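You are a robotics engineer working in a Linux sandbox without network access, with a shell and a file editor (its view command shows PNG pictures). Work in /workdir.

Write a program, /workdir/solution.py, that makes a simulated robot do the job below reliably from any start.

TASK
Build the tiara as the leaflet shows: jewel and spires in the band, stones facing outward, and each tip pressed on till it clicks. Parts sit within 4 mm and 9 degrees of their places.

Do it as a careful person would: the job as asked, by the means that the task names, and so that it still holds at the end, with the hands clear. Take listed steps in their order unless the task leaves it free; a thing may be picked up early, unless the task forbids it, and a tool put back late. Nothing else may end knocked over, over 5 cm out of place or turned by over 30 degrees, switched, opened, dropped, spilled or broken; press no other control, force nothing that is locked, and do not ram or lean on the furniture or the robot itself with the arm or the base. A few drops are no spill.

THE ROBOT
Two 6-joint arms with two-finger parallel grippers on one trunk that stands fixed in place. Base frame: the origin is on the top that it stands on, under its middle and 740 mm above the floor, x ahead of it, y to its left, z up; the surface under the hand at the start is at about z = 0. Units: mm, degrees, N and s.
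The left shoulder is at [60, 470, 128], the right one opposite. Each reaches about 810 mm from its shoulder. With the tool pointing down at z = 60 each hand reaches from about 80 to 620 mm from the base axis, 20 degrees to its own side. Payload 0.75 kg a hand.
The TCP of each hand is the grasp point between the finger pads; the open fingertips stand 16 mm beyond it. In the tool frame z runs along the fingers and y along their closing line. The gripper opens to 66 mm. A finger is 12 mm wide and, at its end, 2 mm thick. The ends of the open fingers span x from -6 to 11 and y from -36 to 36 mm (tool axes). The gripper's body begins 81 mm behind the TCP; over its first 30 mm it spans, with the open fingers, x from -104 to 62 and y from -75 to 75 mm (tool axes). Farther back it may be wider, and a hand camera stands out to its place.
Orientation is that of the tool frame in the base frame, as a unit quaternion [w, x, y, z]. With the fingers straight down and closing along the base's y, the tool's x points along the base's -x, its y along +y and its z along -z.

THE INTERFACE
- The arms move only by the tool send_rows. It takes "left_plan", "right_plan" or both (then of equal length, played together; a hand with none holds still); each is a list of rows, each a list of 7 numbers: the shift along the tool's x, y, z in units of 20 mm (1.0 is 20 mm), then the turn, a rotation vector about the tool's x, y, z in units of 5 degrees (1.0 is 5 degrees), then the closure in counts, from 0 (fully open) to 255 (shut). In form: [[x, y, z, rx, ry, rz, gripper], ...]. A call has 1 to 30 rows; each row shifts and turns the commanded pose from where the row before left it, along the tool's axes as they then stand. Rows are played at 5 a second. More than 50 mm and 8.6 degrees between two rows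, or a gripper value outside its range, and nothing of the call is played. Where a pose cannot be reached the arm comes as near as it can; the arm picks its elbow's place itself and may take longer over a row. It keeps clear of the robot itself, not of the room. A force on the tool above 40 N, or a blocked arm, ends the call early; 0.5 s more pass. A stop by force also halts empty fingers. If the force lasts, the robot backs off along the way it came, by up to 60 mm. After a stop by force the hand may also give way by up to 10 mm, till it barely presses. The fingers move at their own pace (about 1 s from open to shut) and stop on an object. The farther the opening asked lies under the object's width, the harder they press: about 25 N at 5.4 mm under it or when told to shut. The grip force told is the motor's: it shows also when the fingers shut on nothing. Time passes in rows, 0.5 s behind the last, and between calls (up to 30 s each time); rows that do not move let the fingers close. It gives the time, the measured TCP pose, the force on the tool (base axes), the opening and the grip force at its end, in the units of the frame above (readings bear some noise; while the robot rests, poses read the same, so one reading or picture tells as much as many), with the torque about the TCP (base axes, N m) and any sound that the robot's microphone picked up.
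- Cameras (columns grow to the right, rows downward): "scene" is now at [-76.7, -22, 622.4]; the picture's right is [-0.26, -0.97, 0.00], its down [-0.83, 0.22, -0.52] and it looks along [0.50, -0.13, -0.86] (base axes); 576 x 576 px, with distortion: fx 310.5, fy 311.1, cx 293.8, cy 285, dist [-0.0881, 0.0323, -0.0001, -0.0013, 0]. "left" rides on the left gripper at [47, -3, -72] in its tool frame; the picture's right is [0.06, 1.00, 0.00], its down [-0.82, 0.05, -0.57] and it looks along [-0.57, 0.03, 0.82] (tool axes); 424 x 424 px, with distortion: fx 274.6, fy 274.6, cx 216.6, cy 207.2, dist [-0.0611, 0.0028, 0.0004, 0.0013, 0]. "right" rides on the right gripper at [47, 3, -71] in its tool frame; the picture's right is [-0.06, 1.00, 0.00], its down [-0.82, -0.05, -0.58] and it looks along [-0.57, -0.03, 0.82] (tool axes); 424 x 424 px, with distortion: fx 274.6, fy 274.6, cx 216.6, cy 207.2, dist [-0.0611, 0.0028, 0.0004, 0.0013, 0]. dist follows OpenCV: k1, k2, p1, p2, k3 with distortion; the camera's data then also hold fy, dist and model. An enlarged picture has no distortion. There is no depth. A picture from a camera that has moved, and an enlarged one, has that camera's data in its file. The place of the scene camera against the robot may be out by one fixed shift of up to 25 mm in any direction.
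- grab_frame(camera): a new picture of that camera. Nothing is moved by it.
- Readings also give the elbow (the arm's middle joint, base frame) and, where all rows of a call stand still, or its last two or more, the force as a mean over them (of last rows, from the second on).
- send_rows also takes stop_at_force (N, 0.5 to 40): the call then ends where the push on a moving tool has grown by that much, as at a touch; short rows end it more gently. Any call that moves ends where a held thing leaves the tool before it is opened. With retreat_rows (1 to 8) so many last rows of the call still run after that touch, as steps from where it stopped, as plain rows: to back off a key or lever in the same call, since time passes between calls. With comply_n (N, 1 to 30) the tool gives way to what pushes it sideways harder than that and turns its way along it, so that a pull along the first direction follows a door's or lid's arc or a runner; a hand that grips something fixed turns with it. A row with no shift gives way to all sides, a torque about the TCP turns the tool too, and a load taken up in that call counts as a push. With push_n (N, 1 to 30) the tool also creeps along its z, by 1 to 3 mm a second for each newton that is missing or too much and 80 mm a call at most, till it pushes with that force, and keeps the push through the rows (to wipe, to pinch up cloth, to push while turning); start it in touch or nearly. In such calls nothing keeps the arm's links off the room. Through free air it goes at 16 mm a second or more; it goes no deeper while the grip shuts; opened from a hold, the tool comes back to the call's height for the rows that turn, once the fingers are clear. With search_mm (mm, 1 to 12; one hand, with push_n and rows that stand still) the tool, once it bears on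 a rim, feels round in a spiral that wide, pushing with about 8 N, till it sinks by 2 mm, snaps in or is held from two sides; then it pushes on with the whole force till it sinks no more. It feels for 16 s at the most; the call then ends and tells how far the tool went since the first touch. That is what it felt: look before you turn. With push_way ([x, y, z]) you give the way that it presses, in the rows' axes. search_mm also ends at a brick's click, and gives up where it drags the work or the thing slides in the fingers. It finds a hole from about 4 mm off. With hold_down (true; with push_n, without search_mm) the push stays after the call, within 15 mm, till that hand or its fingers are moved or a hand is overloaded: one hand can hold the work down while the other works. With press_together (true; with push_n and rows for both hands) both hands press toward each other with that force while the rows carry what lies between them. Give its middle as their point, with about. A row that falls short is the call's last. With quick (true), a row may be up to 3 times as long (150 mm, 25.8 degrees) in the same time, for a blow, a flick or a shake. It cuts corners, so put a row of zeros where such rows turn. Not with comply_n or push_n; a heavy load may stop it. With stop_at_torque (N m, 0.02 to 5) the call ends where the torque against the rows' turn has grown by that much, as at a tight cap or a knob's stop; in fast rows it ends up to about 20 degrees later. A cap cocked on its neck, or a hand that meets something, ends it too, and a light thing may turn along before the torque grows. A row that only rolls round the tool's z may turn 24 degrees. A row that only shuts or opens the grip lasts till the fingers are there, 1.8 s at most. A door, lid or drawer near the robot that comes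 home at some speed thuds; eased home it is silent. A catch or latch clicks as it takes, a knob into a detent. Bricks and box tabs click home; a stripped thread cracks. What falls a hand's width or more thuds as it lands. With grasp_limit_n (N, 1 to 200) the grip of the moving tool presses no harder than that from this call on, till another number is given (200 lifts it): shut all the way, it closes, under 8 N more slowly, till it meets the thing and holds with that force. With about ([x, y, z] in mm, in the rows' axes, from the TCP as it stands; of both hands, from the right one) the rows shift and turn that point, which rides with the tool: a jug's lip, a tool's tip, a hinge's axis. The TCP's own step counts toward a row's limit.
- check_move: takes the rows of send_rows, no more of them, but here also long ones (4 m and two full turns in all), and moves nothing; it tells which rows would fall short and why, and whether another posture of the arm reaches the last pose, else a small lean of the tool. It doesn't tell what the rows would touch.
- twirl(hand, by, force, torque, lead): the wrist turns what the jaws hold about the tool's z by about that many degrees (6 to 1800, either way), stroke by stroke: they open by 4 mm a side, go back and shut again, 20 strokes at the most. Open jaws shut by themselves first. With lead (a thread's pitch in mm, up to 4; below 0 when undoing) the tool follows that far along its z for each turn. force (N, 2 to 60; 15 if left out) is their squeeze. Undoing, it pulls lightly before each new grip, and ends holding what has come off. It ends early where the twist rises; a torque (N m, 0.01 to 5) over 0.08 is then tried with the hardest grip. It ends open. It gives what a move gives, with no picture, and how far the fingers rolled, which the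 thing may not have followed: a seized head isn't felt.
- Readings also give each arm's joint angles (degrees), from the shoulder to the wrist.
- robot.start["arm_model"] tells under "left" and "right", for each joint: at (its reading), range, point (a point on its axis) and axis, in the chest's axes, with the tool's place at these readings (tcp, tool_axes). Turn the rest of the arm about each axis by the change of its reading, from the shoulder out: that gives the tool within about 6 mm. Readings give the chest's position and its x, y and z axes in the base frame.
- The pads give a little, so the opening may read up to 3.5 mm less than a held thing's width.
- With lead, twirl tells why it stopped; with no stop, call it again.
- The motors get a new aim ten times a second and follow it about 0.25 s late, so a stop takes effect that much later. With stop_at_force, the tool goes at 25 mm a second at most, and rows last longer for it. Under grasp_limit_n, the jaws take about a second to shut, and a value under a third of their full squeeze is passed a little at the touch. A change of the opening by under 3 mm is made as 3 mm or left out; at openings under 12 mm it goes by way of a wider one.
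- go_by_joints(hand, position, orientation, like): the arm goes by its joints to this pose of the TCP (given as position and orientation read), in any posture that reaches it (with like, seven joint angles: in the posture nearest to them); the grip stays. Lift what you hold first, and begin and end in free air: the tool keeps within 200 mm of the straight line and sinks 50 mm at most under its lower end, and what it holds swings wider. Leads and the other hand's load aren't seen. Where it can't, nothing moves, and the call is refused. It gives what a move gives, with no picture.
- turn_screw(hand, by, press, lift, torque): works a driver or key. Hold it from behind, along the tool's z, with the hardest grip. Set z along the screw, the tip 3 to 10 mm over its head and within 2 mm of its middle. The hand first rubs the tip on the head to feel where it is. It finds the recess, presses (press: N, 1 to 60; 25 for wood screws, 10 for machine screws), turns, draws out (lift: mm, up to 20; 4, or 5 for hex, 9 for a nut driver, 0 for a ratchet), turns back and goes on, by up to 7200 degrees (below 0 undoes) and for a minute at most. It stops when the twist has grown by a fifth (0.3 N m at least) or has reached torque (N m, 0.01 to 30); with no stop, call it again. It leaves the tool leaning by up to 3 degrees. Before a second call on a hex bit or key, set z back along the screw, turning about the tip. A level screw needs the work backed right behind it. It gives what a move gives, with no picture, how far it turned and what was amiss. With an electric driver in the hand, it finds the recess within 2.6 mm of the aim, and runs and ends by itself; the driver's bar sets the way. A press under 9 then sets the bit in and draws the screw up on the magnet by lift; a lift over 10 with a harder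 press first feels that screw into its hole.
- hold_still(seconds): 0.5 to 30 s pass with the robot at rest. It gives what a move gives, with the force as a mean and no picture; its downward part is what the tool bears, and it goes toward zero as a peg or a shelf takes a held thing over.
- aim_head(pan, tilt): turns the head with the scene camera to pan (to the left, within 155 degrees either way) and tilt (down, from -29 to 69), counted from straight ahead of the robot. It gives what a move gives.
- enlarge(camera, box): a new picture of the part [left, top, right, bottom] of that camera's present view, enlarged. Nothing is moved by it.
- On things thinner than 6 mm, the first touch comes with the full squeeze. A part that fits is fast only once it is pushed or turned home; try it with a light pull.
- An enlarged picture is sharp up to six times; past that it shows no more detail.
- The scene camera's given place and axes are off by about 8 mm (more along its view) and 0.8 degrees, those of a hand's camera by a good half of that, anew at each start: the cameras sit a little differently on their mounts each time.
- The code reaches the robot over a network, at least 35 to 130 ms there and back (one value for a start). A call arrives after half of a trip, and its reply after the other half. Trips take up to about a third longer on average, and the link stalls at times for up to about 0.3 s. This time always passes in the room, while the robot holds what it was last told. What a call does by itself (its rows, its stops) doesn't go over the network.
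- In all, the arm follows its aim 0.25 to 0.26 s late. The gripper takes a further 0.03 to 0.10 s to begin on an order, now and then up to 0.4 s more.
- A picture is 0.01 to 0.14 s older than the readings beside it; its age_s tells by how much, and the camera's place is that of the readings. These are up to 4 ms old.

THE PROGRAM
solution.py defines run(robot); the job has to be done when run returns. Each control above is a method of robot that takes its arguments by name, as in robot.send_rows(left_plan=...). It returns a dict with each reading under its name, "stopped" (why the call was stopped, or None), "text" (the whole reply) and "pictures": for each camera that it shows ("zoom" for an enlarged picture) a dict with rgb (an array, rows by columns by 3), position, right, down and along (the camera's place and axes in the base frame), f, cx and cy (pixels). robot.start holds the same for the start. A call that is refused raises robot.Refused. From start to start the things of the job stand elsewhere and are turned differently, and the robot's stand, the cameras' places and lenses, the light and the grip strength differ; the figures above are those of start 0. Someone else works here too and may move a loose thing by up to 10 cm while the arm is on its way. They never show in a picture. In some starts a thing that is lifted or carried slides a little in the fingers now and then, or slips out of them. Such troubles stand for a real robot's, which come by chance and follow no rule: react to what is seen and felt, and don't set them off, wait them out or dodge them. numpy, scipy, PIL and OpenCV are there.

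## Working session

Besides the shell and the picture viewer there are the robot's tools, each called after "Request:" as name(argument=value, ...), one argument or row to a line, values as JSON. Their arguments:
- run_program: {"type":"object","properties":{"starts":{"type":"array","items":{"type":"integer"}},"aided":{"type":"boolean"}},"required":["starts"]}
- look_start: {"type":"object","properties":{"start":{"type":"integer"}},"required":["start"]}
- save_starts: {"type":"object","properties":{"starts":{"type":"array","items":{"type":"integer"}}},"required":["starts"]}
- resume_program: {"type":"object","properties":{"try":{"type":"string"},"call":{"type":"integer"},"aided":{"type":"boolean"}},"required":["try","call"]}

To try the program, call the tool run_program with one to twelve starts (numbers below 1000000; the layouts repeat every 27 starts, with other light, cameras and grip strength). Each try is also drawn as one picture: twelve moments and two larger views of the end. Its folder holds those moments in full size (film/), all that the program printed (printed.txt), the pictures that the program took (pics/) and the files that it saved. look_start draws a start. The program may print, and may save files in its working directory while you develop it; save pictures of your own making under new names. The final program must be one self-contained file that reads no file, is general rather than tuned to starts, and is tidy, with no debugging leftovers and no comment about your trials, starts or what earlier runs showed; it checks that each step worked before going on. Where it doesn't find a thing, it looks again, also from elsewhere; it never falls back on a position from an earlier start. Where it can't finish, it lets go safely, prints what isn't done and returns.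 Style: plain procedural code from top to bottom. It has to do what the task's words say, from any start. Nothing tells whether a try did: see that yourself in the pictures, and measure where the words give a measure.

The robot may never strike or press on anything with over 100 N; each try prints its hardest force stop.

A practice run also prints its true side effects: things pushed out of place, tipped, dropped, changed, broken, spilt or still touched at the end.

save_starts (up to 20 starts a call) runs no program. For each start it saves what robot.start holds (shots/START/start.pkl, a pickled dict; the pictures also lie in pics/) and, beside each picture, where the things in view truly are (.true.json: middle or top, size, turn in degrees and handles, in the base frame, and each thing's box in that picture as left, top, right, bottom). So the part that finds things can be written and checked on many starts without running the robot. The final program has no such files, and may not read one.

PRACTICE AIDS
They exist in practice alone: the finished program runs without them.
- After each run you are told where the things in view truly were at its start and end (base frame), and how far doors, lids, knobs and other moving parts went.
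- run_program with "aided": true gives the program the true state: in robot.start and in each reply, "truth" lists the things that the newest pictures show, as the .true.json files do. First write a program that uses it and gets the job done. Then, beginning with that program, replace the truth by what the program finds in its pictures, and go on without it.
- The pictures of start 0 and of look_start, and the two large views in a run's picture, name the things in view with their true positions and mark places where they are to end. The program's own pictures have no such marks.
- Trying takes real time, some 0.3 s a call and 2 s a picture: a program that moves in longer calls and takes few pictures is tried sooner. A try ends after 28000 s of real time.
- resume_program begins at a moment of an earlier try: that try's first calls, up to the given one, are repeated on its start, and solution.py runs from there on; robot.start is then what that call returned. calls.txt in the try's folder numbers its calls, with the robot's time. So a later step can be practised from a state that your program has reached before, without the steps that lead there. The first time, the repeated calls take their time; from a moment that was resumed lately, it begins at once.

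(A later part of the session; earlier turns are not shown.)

View /workdir/v/a.png

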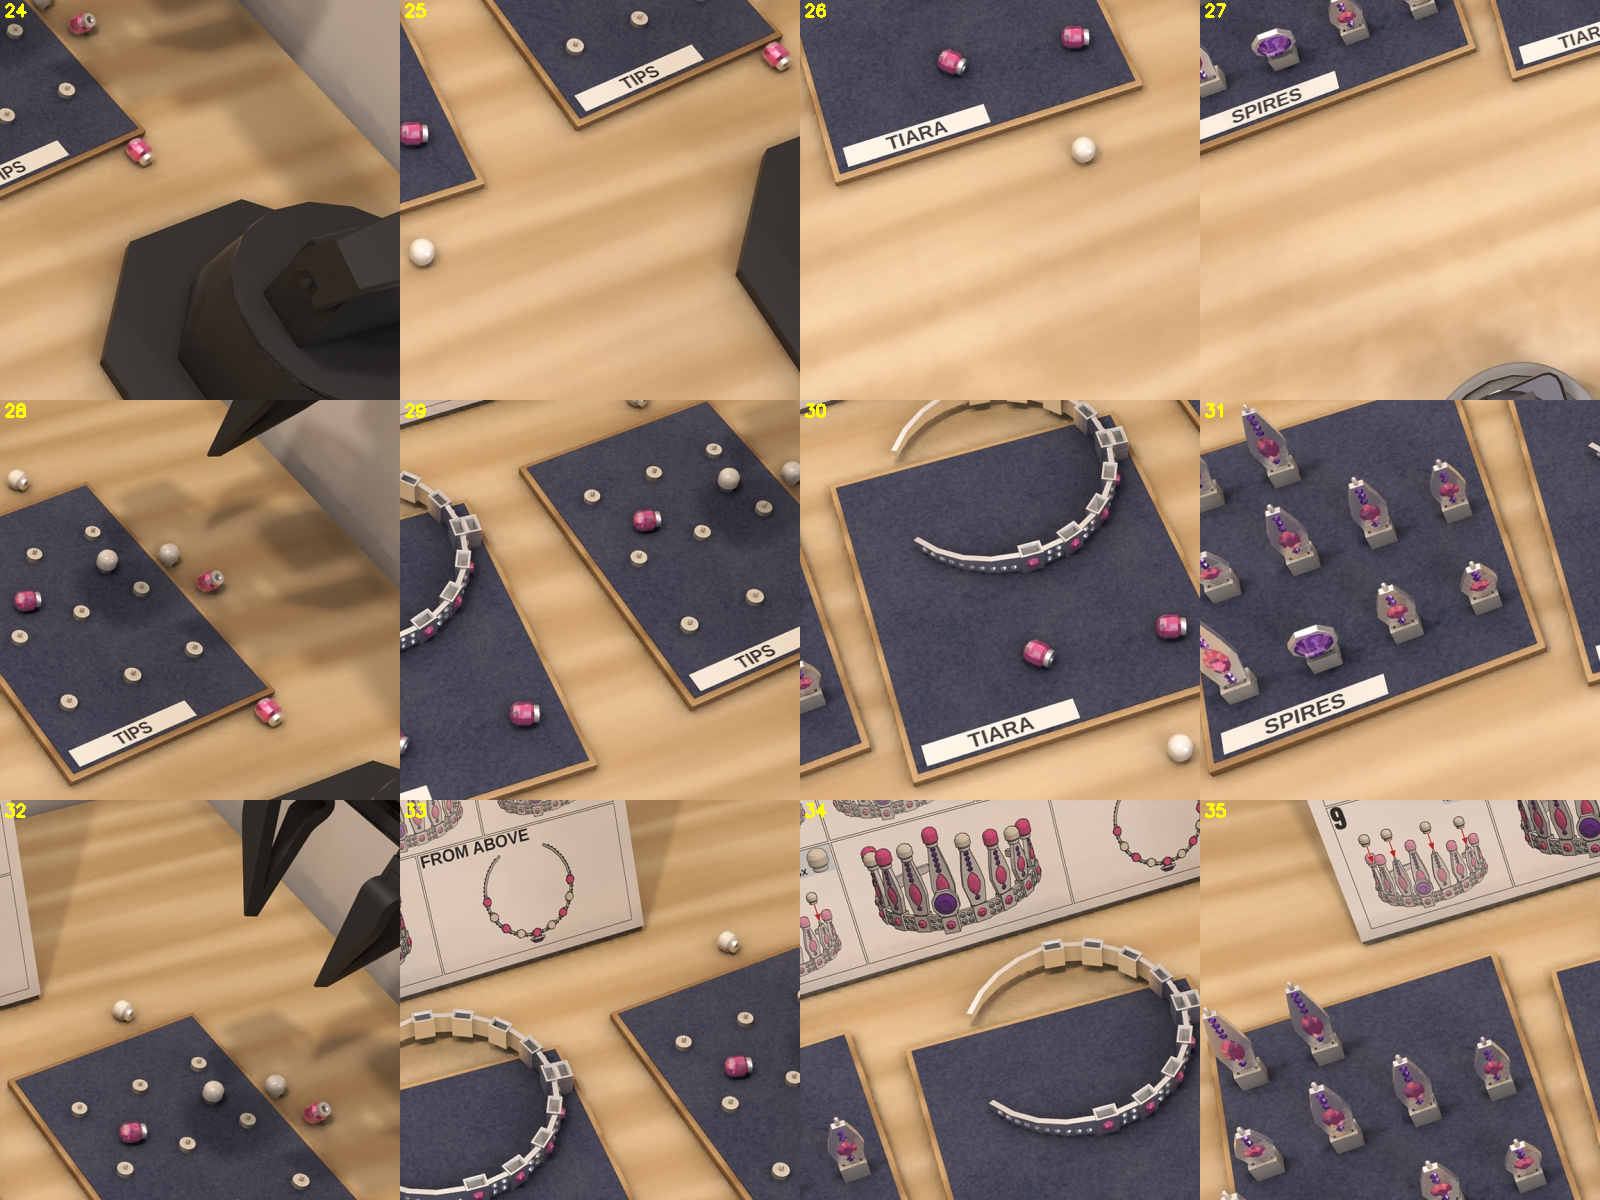

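View /workdir/v/s.png

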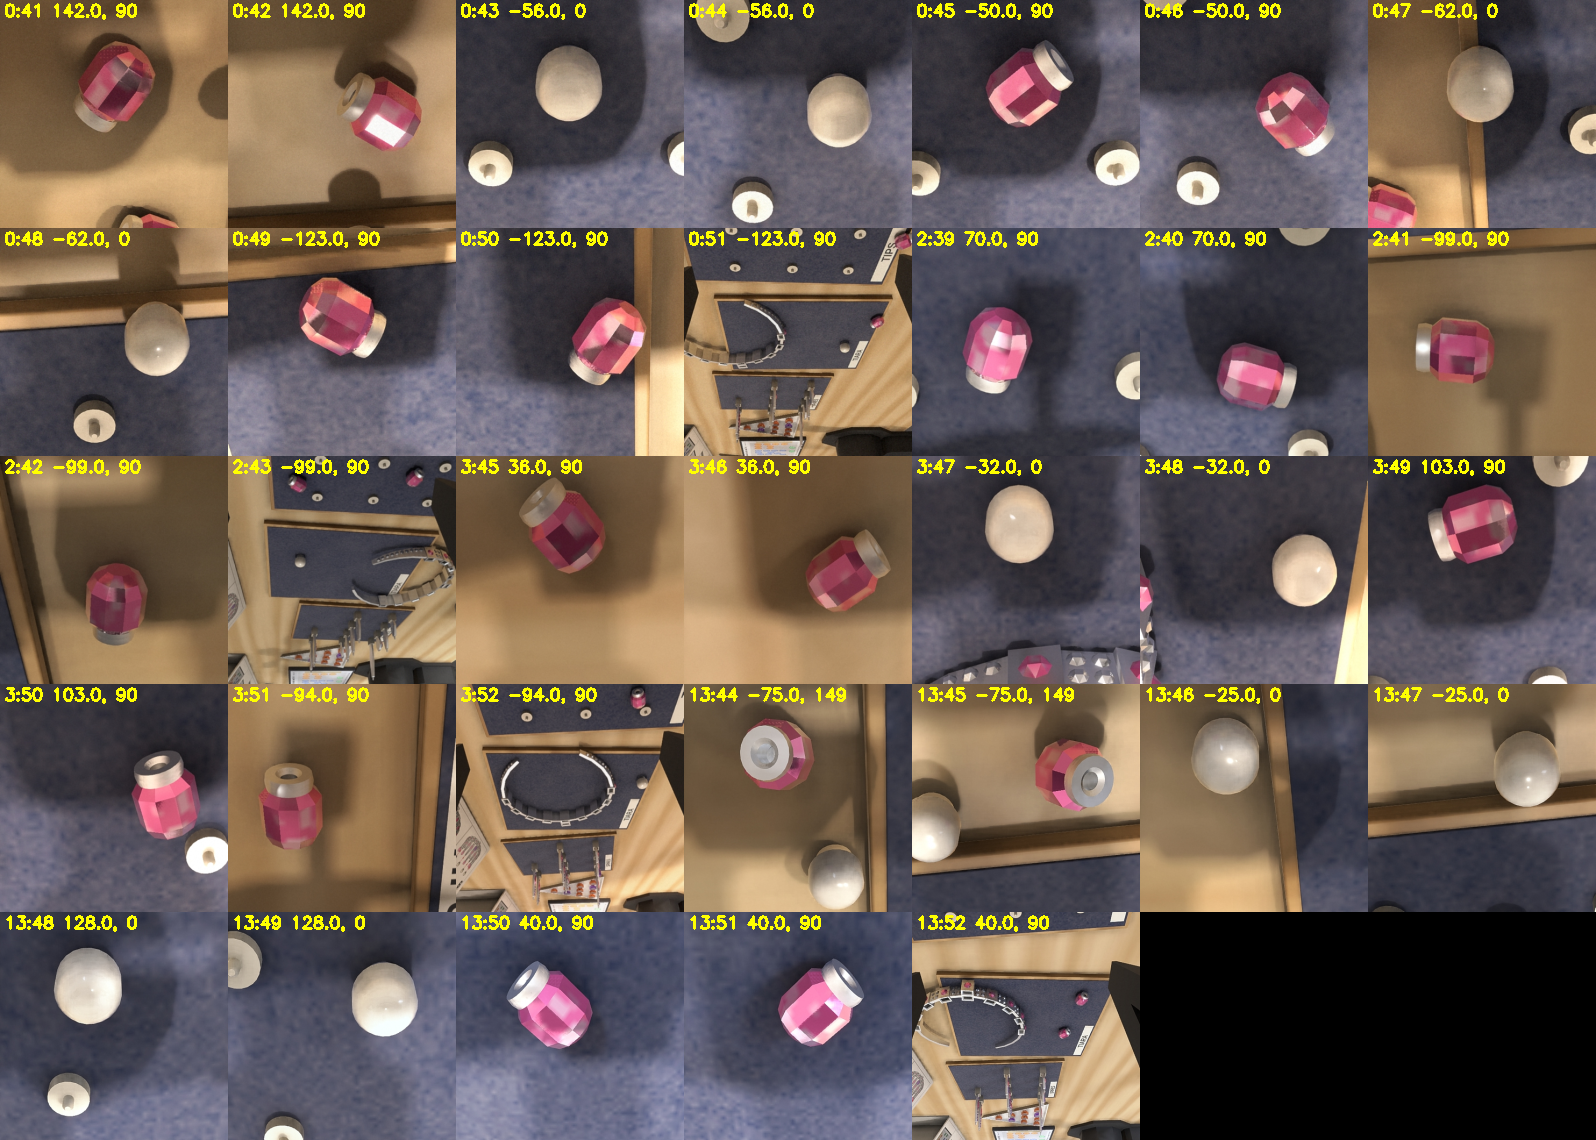

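```bash
cd /workdir; ls; wc -l src/*.py e*.py tools/*.py
```

```text
__pycache__
build.sh
cal1.py
cal2.py
cal3.py
cal_0.pkl
cal_10.pkl
cal_17.pkl
dyn.py
e10.py
e2.py
e3.py
e4.py
e4b.py
e5.py
e6.py
e7.py
e8.py
e9.py
exp_base.py
kin.py
o1.txt
o2.txt
pics
runs
shots
solution.py
src
start0
t1.py
t10.py
t2.py
t3.py
t4.py
t5.py
t6.py
t7.py
t8.py
t9.py
tools
v
   88 src/00_head.py
   60 src/05_shapes.py
   65 src/06_parts.py
  168 src/10_arm.py
   70 src/20_cam.py
  153 src/30_cal.py
  128 src/40_fit.py
  101 src/50_room.py
  144 src/60_move.py
   70 src/70_setup.py
   29 src/dbg.py
   35 e10.py
   21 e2.py
   18 e3.py
   35 e4.py
   45 e4b.py
   71 e5.py
   21 e6.py
  131 e7.py
   25 e8.py
   78 e9.py
   42 exp_base.py
   90 tools/env.py
   23 tools/lg.py
   11 tools/mont.py
 1722 total
```

```bash
cd /workdir; cat src/00_head.py src/05_shapes.py src/06_parts.py src/10_arm.py
```

```text
"""Builds the tiara: jewel and spires go into the band, then the tips are pressed on.

Poses are 4x4 matrices in the base frame; lengths are in mm and angles in degrees.
"""
from types import SimpleNamespace as Record

import cv2
import numpy as np
from scipy.ndimage import gaussian_filter1d
from scipy.sparse.csgraph import dijkstra
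from scipy.spatial import ConvexHull
from scipy.spatial.transform import Rotation

X, Y, Z = np.eye(3)
RAD = np.pi / 180


class Trouble(Exception):
    """A step that can't be completed."""


# ---------------------------------------------------------------- geometry

def unit(v):
    v = np.asarray(v, float)
    return v / np.maximum(np.linalg.norm(v, axis=-1, keepdims=True), 1e-12)


def heading(azimuth):
    return np.array([np.cos(azimuth * RAD), np.sin(azimuth * RAD), 0.0])


def azimuth_of(v):
    return np.arctan2(v[1], v[0]) / RAD


def wrap(angle):
    return (angle + 180) % 360 - 180


def pose(position=(0, 0, 0), turn=(0, 0, 0)):
    """The pose with this position and this rotation vector."""
    t = np.eye(4)
    t[:3, :3] = cv2.Rodrigues(np.asarray(turn, float) * RAD)[0]
    t[:3, 3] = position
    return t


def frame(position, x, z):
    """The pose with its z axis along z and its x axis as near to x as may be."""
    z = unit(z)
    y = unit(np.cross(z, x))
    t = np.eye(4)
    t[:3] = np.column_stack([np.cross(y, z), y, z, position])
    return t


def inverse(t):
    return np.linalg.inv(t)


def carry(t, points):
    return np.asarray(points, float) @ t[:3, :3].T + t[:3, 3]


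def turn_of(t):
    return Rotation.from_matrix(t[:3, :3]).as_rotvec() / RAD


def shifted(t, shift):
    return pose(shift) @ t


def gap_between(a, b):
    """Shift and turn, in base axes, that take pose a to pose b."""
    return np.r_[b[:3, 3] - a[:3, 3], turn_of(b @ inverse(a))]


def nudged(t, step):
    """Pose t after a shift and a turn about its own origin, both in base axes."""
    return pose(t[:3, 3] + step[:3], step[3:]) @ shifted(t, -t[:3, 3])


def tool_pose(position, azimuth, lean=0.0):
    """The tool pointing down, its camera toward azimuth and its body leaning to that side."""
    return pose(position, Z * azimuth) @ pose(turn=Y * lean) @ pose(turn=X * 180)


# ---------------------------------------------------------------- shapes
# A shape is a set of convex solids. It keeps their planes, points along their edges (to find it in
# pictures), each with the two faces that meet there, and points all over it (to keep clear of it).

def convex(corners):
    hull = ConvexHull(corners)
    planes = hull.equations[np.unique(hull.equations.round(4) + 0.0, axis=0, return_index=True)[1]]
    edges = [(*hull.points[np.delete(hull.simplices[i], k)], hull.equations[i, :3], hull.equations[j, :3])
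             for i, others in enumerate(hull.neighbors) for k, j in enumerate(others)
             if i < j and hull.equations[i, :3] @ hull.equations[j, :3] < 0.9999]
    middle = (hull.min_bound + hull.max_bound) / 2
    return Record(planes=planes, edges=edges, middle=middle, radius=np.linalg.norm(hull.points - middle, axis=1).max())


def distance_to(solid, points):
    """A lower bound of the distance; below zero inside the solid."""
    return (points @ solid.planes[:, :3].T + solid.planes[:, 3]).max(-1)


def shape(corner_sets, outlines=(), spacing=0.6):
    """The union of these solids, with outlines (corners, normal) drawn on its faces."""
    solids = [convex(corners) for corners in corner_sets]
    edges = [edge for solid in solids for edge in solid.edges]
    edges += [(a, b, normal, normal) for corners, normal in outlines for a, b in zip(corners, np.roll(corners, 1, 0))]
    starts, ends, first, second = np.array(edges).transpose(1, 0, 2)
    lengths = np.linalg.norm(ends - starts, axis=1)
    counts = np.maximum(np.round(lengths / spacing), 1).astype(int)
    edge = np.repeat(np.arange(len(edges)), counts)
    share = np.concatenate([(np.arange(count) + 0.5) / count for count in counts])
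    points = starts[edge] + share[:, None] * (ends - starts)[edge]
    faces = np.stack([first, second], 1)[edge]
    bend = (first * second).sum(1)[edge]
    keep = np.ones(len(points), bool)
    for solid in solids:
        for side in (0, 1):
            beyond = points + 0.1 * faces[:, side] - 0.06 * unit(faces[:, 1 - side] - bend[:, None] * faces[:, side])
            keep &= distance_to(solid, beyond) > 0
    low, high = points.min(0), points.max(0)
    cloud = points[np.unique(np.round(points / (4 * spacing)), axis=0, return_index=True)[1]]
    return Record(solids=solids, points=points[keep], tangents=unit(ends - starts)[edge][keep], faces=faces[keep],
                  crease=((bend < 0.6) | (bend > 0.9999))[keep], cloud=cloud, middle=(low + high) / 2,
                  half=(high - low) / 2)


def box(x, y, z):
    return np.array([(a, b, c) for a in x for b in y for c in z], float)


def rectangle(half_x, half_y, z):
    return np.array([(half_x, half_y, z), (-half_x, half_y, z), (-half_x, -half_y, z), (half_x, -half_y, z)], float)


def lathed(profile, facets=20):
    return np.array([radius * heading(360 * k / facets) + z * Z for radius, z in profile for k in range(facets)])


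def plate(profile, half_thickness):
    return np.vstack([rectangle(half_thickness, half_width, z) for half_width, z in profile])


# ---------------------------------------------------------------- the kit and the hand
# The jewel and the spires have their origin under the tab and their stones toward x. A tip has its
# origin under the collar. The band has its origin under the ring's centre and its front toward x.

SOCKET_TOP, SEAT, PIN = 17.1, 4.0, 6.0
SOCKETS = {k: pose(turn=Z * 22 * k) @ pose((72, 0, 0)) for k in range(-4, 5)} | {'front': pose((81.25, 0, 0))}
HEIGHTS = {'front jewel': 38.4, 'tallest spire': 87.2, 'tall spire': 74.7, 'medium spire': 64.5,
           'short spire': 55.6, 'shortest spire': 46.6, 'crystal tip': 17.0, 'pearl tip': 15.3}
SPIRES = ('tallest spire', 'tall spire', 'medium spire', 'short spire', 'shortest spire')
HOLDERS = [pose((-69.8 + 68 * row, 70 - 47 * column, 0), Z * 180)
           for row, columns in enumerate((4, 4, 2)) for column in range(columns)]
PEGS = [pose((x, y, 0)) for x in (-60, 0, 60) for y in (-50, 0, 50)]


def band_shape():
    def wall(angles, radius, height):
        return [[heading(angle) * r + Z * z for angle in pair for r in (radius - 1.85, radius + 1.85)
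                 for z in (0, height)] for pair in zip(angles, angles[1:])]
    solids = [carry(socket, box((-4.65, 4.65), (-7.15, 7.15), (0, SOCKET_TOP))) for socket in SOCKETS.values()]
    solids += wall(np.arange(-88, 89, 22), 74.3, 15)
    solids += wall(np.linspace(90, 146, 5), 73.8, 9) + wall(np.linspace(-90, -146, 5), 73.8, 9)
    return shape(solids, [(carry(socket, rectangle(3.37, 5.85, SOCKET_TOP)), Z) for socket in SOCKETS.values()])


def spire_shape(height):
    top = height - PIN
    outline = zip((6.85, 10.5, 7.6, 4.0), 13.8 + (top - 13.8) * np.array([0, 0.39, 0.72, 1]))
    return shape([plate(outline, 1.95), plate([(4.6, 0), (4.6, 14)], 1.95),
                  lathed([(1.55, top - 1), (1.55, height - 1), (0.95, height)], 12)])


def jewel_shape():
    stone = carry(pose((0, 0, 26), Y * 90), lathed([(9.9, 1.9), (5.5, 7)], 12))
    return shape([plate([(5.1, 13.6), (12.4, 20.9), (12.4, 31.1), (5.1, 38.4)], 2), stone,
                  plate([(4.6, 0), (4.6, 14)], 1.95)])


def tip_shape(profile):
    return shape([lathed([(5, 0), (5, 3)]), lathed(profile)], [(lathed([(2.8, 0)]), -Z)])


SHAPES = {name: spire_shape(HEIGHTS[name]) for name in SPIRES} | {
    'front jewel': jewel_shape(), 'band': band_shape(),
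    'crystal tip': tip_shape([(4.5, 2.8), (6.95, 6), (6.95, 14), (2.5, 17)]),
    'pearl tip': tip_shape([(4.6, 2.8), (7, 5), (7, 11), (5.4, 14), (2.2, 15.3)]),
    'holder': shape([box((-5.5, 5.5), (-8.1, 8.1), (0, 14.1))], [(rectangle(2.4, 5.2, 14.1), Z)]),
    'peg': shape([lathed([(5.5, 0), (5.5, 4)]), lathed([(1.4, 3), (1.4, 9)], 8)])}

FINGER_END = np.array([3.55, 0, 15.5])
FINGER_SECTIONS = [[(-1.5, 0, 15.5), (8.6, 0, 15.5), (-1.5, 1.65, 15.5), (8.6, 1.65, 15.5)],
                   [(-15.3, 4.1, -22), (15.8, 4.1, -22), (-18, 15.8, -22), (17, 15.8, -22)],
                   box((-28, 26), (6.5, 29), [-45]), box((-30, 32), (6.5, 31), [-78])]
FINGER_TIP = shape([np.vstack(FINGER_SECTIONS[:2])])
FINGER_ROOT = shape([np.vstack(FINGER_SECTIONS[1:])], spacing=2)
SIDE_CAMERA = [(x, y, z) for x, z in ((-100, -92), (-114, -118), (-55, -148), (-44, -118)) for y in (-27, 27)]
HAND = shape([box((-33, 29), (-81, 81), (-105, -74)), box((25, 67), (-16, 16), (-102, -69)), SIDE_CAMERA,
              box((-44, 44), (-44, 44), (-225, -100))], spacing=4)
FOREARM = shape([box((-33, 33), (-45, 45), (-33, 290))], spacing=6)
UPPER_ARM = shape([box((-30, 30), (-42, 42), (110, 330))], spacing=6)


def thing(name, at, form=None):
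    return Record(name=name, pose=at, shape=form or SHAPES[name])


# ---------------------------------------------------------------- arms

JOINT_AXES = (Z, Y, Y, Z, Y, Z)
JOINT_READINGS = [0, 1, 3, 4, 5, 6]
COMPLIANCE = np.array([0, 0.105, 0.105, 0.6, 0.37, 0])      # degrees for each N m
FRICTION = np.array([0.27, 0.21, 0.15, 0.11, 0.10, 0.29])   # degrees, without load
LOAD_FRICTION = np.array([0, 0.05, 0.05, 0.12, 0.08, 0])    # degrees for each N m
FULL_OPENING = 66.5


def picture_pose(picture):
    return frame(picture['position'], picture['right'], picture['along'])


def make_arm(robot, name):
    """An arm's links, from its model. Joint angles of the left arm are mirrored into those of a right one."""
    start = robot.start
    model = start['arm_model'][name]
    sign = 1 if name == 'right' else -1
    mirror = np.array([sign, 1, 1, sign, 1, sign])
    q = np.array(model['at'])[JOINT_READINGS] * mirror
    point = np.array(model['point'])
    upper = pose(turn=-Y * q[1])[:3, :3] @ pose(turn=-Z * q[0])[:3, :3] @ (point[3] - point[1])
    links = [point[1] + np.round(start['chest position']), 0 * Z, upper * [1, 0, 1],
             Z * np.linalg.norm(point[5] - point[3]), 0 * Z, 0 * Z, Z * np.linalg.norm(model['tcp'] - point[5])]
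    arm = Record(name=name, mirror=mirror, links=[pose(link) for link in links], q=q, grip=0, opening=FULL_OPENING,
                 bias=np.full(6, 0.06), bias_variance=np.full(6, 0.02), load=None)
    arm.bent_links = list(arm.links)
    take_readings(arm, start)
    arm.aim = arm.q.copy()
    arm.given_mount = inverse(chain(arm.links, arm.q)[-1]) @ picture_pose(start['pictures'][name])
    arm.mount = arm.given_mount
    return arm


def chain(links, q):
    """The frames of the six joints, each before its own turn, and that of the tool."""
    frames = [links[0]]
    for axis, angle, link in zip(JOINT_AXES, q, links[1:]):
        frames.append(frames[-1] @ pose(turn=axis * angle) @ link)
    return frames


def jacobian(frames, point):
    """How a point that rides on the tool shifts and turns with each degree of each joint."""
    axes = np.array([f[:3, :3] @ axis for f, axis in zip(frames, JOINT_AXES)])
    origins = np.array([f[:3, 3] for f in frames[:6]])
    return np.vstack([np.cross(axes, point - origins).T * RAD, axes.T])


def nominal_joints(arm, target):
    """Joint angles for a pose as the motors read it, with the elbow up, or None if it is out of reach."""
    upper, fore = arm.links[2][:3, 3], arm.links[3][2, 3]
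    wrist = target[:3, 3] - target[:3, 2] * arm.links[6][2, 3] - arm.links[0][:3, 3]
    length, span = np.linalg.norm(upper), np.linalg.norm(wrist)
    if not 40 < span < length + fore - 1:
        return None
    rise = np.arctan2(np.hypot(wrist[0], wrist[1]), wrist[2])
    shoulder = rise - np.arccos((length ** 2 + span ** 2 - fore ** 2) / (2 * length * span))
    bend = np.pi - np.arccos((length ** 2 + fore ** 2 - span ** 2) / (2 * length * fore))
    offset = np.arctan2(upper[0], upper[2])
    q = np.array([np.arctan2(wrist[1], wrist[0]), shoulder - offset, bend + offset]) / RAD
    r = (pose(turn=Z * q[0]) @ pose(turn=Y * (q[1] + q[2])))[:3, :3].T @ target[:3, :3]
    return np.r_[q, np.array([np.arctan2(r[1, 2], r[0, 2]), np.arccos(np.clip(r[2, 2], -1, 1)),
                              np.arctan2(r[2, 1], -r[2, 0])]) / RAD]


def joints_for(arm, target, near=None):
    """Joint readings at which the tool truly has this pose, or None."""
    q = nominal_joints(arm, target) if near is None else near
    if q is None:
        return None
    for _ in range(12):
        frames = chain(arm.bent_links, q)
        miss = gap_between(frames[-1], target)
        if np.abs(miss).max() < 0.02:
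            return q
        step = np.linalg.lstsq(jacobian(frames, frames[-1][:3, 3]), miss, rcond=1e-4)[0]
        q = q + step / max(1, np.abs(step).max() / 15)
    return None


def tool_of(arm, q=None):
    return chain(arm.bent_links, arm.q if q is None else q)[-1]


def take_readings(arm, reply):
    """Merges the rounded readings of joints, elbow and tool into finer joint angles."""
    name = arm.name
    q = np.array(reply[name + '_joint angles'])[JOINT_READINGS] * arm.mirror
    frames = chain(arm.links, q)
    tool, elbow = frames[-1][:3, 3], frames[2][:3, 3]
    rows = np.vstack([np.eye(6) / 0.035, jacobian(frames, tool)[:3] / 0.08,
                      jacobian(frames, elbow)[:3] * [1, 1, 0, 0, 0, 0] / 0.1])
    misses = np.r_[np.zeros(6), (reply[name + '_position'] - tool) / 0.08, (reply[name + '_elbow'] - elbow) / 0.1]
    arm.q = q + np.linalg.lstsq(rows, misses, rcond=None)[0]
    arm.opening = reply[name + '_width']
    arm.force = np.array(reply[name + '_force'])


def play(cell, arm, aims, opening=None, **options):
    """Sends the motors through these joint aims, one row each. Tells why the arm stopped early, if it did."""
    if opening is not None:
        arm.grip = int(np.clip(round(255 * (1 - opening / FULL_OPENING)), 0, 255))
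    rows, last = [], chain(arm.links, arm.aim)[-1]
    for aim in aims:
        target = chain(arm.links, aim)[-1]
        step = inverse(last) @ target
        rows.append([*map(float, step[:3, 3] / 20), *map(float, turn_of(step) / 5), arm.grip])
        last = target
    for first in range(0, len(rows), 30):
        reply = cell.robot.send_rows(**{arm.name + '_plan': rows[first:first + 30]}, **options)
        for each in cell.arms:
            take_readings(each, reply)
        arm.aim = aims[min(first + 30, len(rows)) - 1].copy()
        cell.reply = reply
        log_move(cell, arm, reply)  #DBG
        if reply['stopped']:
            arm.aim = aim_for(arm, arm.q, 0, 0)
            return reply['stopped']
    return None


def align_aim(cell, arm):
    """Gives the motors the pose that they are believed to aim at, since rows only add to their aim."""
    target = chain(arm.links, arm.aim)[-1]
    orientation = np.roll(Rotation.from_matrix(target[:3, :3]).as_quat(), 1)
    reply = cell.robot.go_by_joints(hand=arm.name, position=target[:3, 3].tolist(), orientation=orientation.tolist())
    take_readings(arm, reply)
    log_move(cell, arm, reply)  #DBG


def in_steps(arm, start, end, stride):
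    """Joint aims from start to end, so close that the tool goes about stride mm at most in a row."""
    frames = chain(arm.links, (start + end) / 2)
    change = jacobian(frames, frames[-1][:3, 3]) @ (end - start)
    turn = np.abs(end - start)
    count = max(np.linalg.norm(change[:3]) / stride, turn[:3].max() / stride * 8,
                (np.linalg.norm(change[3:]) + turn.max()) / 2 / min(6, stride / 2))
    return list(np.linspace(start, end, int(count) + 2)[1:])


def aim_for(arm, q, way, push):
    """The aim at which the soft joints come to rest at q, going this way and pushing down with this force."""
    frames = chain(arm.links, q)
    elbow, wrist, hand, finger = (-jacobian(frames, point)[2] / RAD / 1000 for point in (
        frames[2][:3, 3], frames[4][:3, 3], *carry(frames[6], [-115 * Z, 12 * Z])))
    torque = 11.3 * elbow * [1, 1, 1, 0, 0, 0] + 4.5 * wrist + 12 * hand - push * finger
    way = np.clip(way + push * finger * 4, -1, 1) if push else way
    return q - arm.bias - COMPLIANCE * torque + (FRICTION + LOAD_FRICTION * np.abs(torque)) * way


def follow(cell, arm, path, strides=30, opening=None, free=True, push=0.0):
    """Moves through these joint readings. In free air it learns from where the joints come to rest."""
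    aims, last, here = [], arm.aim, arm.q
    for q, stride in zip(path, np.broadcast_to(strides, len(path))):
        way = np.clip((q - here) / 0.06, -1, 1)
        aim = aim_for(arm, q, way, push)
        aims += in_steps(arm, last, aim, stride) + [aim] * int(stride > 15)
        last, here = aim, q
    if play(cell, arm, aims + [last], opening):
        align_aim(cell, arm)
        raise Trouble('the %s arm met something' % arm.name)
    arm.bias_variance = np.minimum(arm.bias_variance + 0.0005 + len(aims) * 0.0002, 0.02)
    if free:
        gain = (np.abs(way) == 1) * arm.bias_variance / (arm.bias_variance + 0.02)
        arm.bias = np.clip(arm.bias + gain * (arm.q - here), -0.6, 0.7)
        arm.bias_variance = arm.bias_variance * (1 - gain)
```

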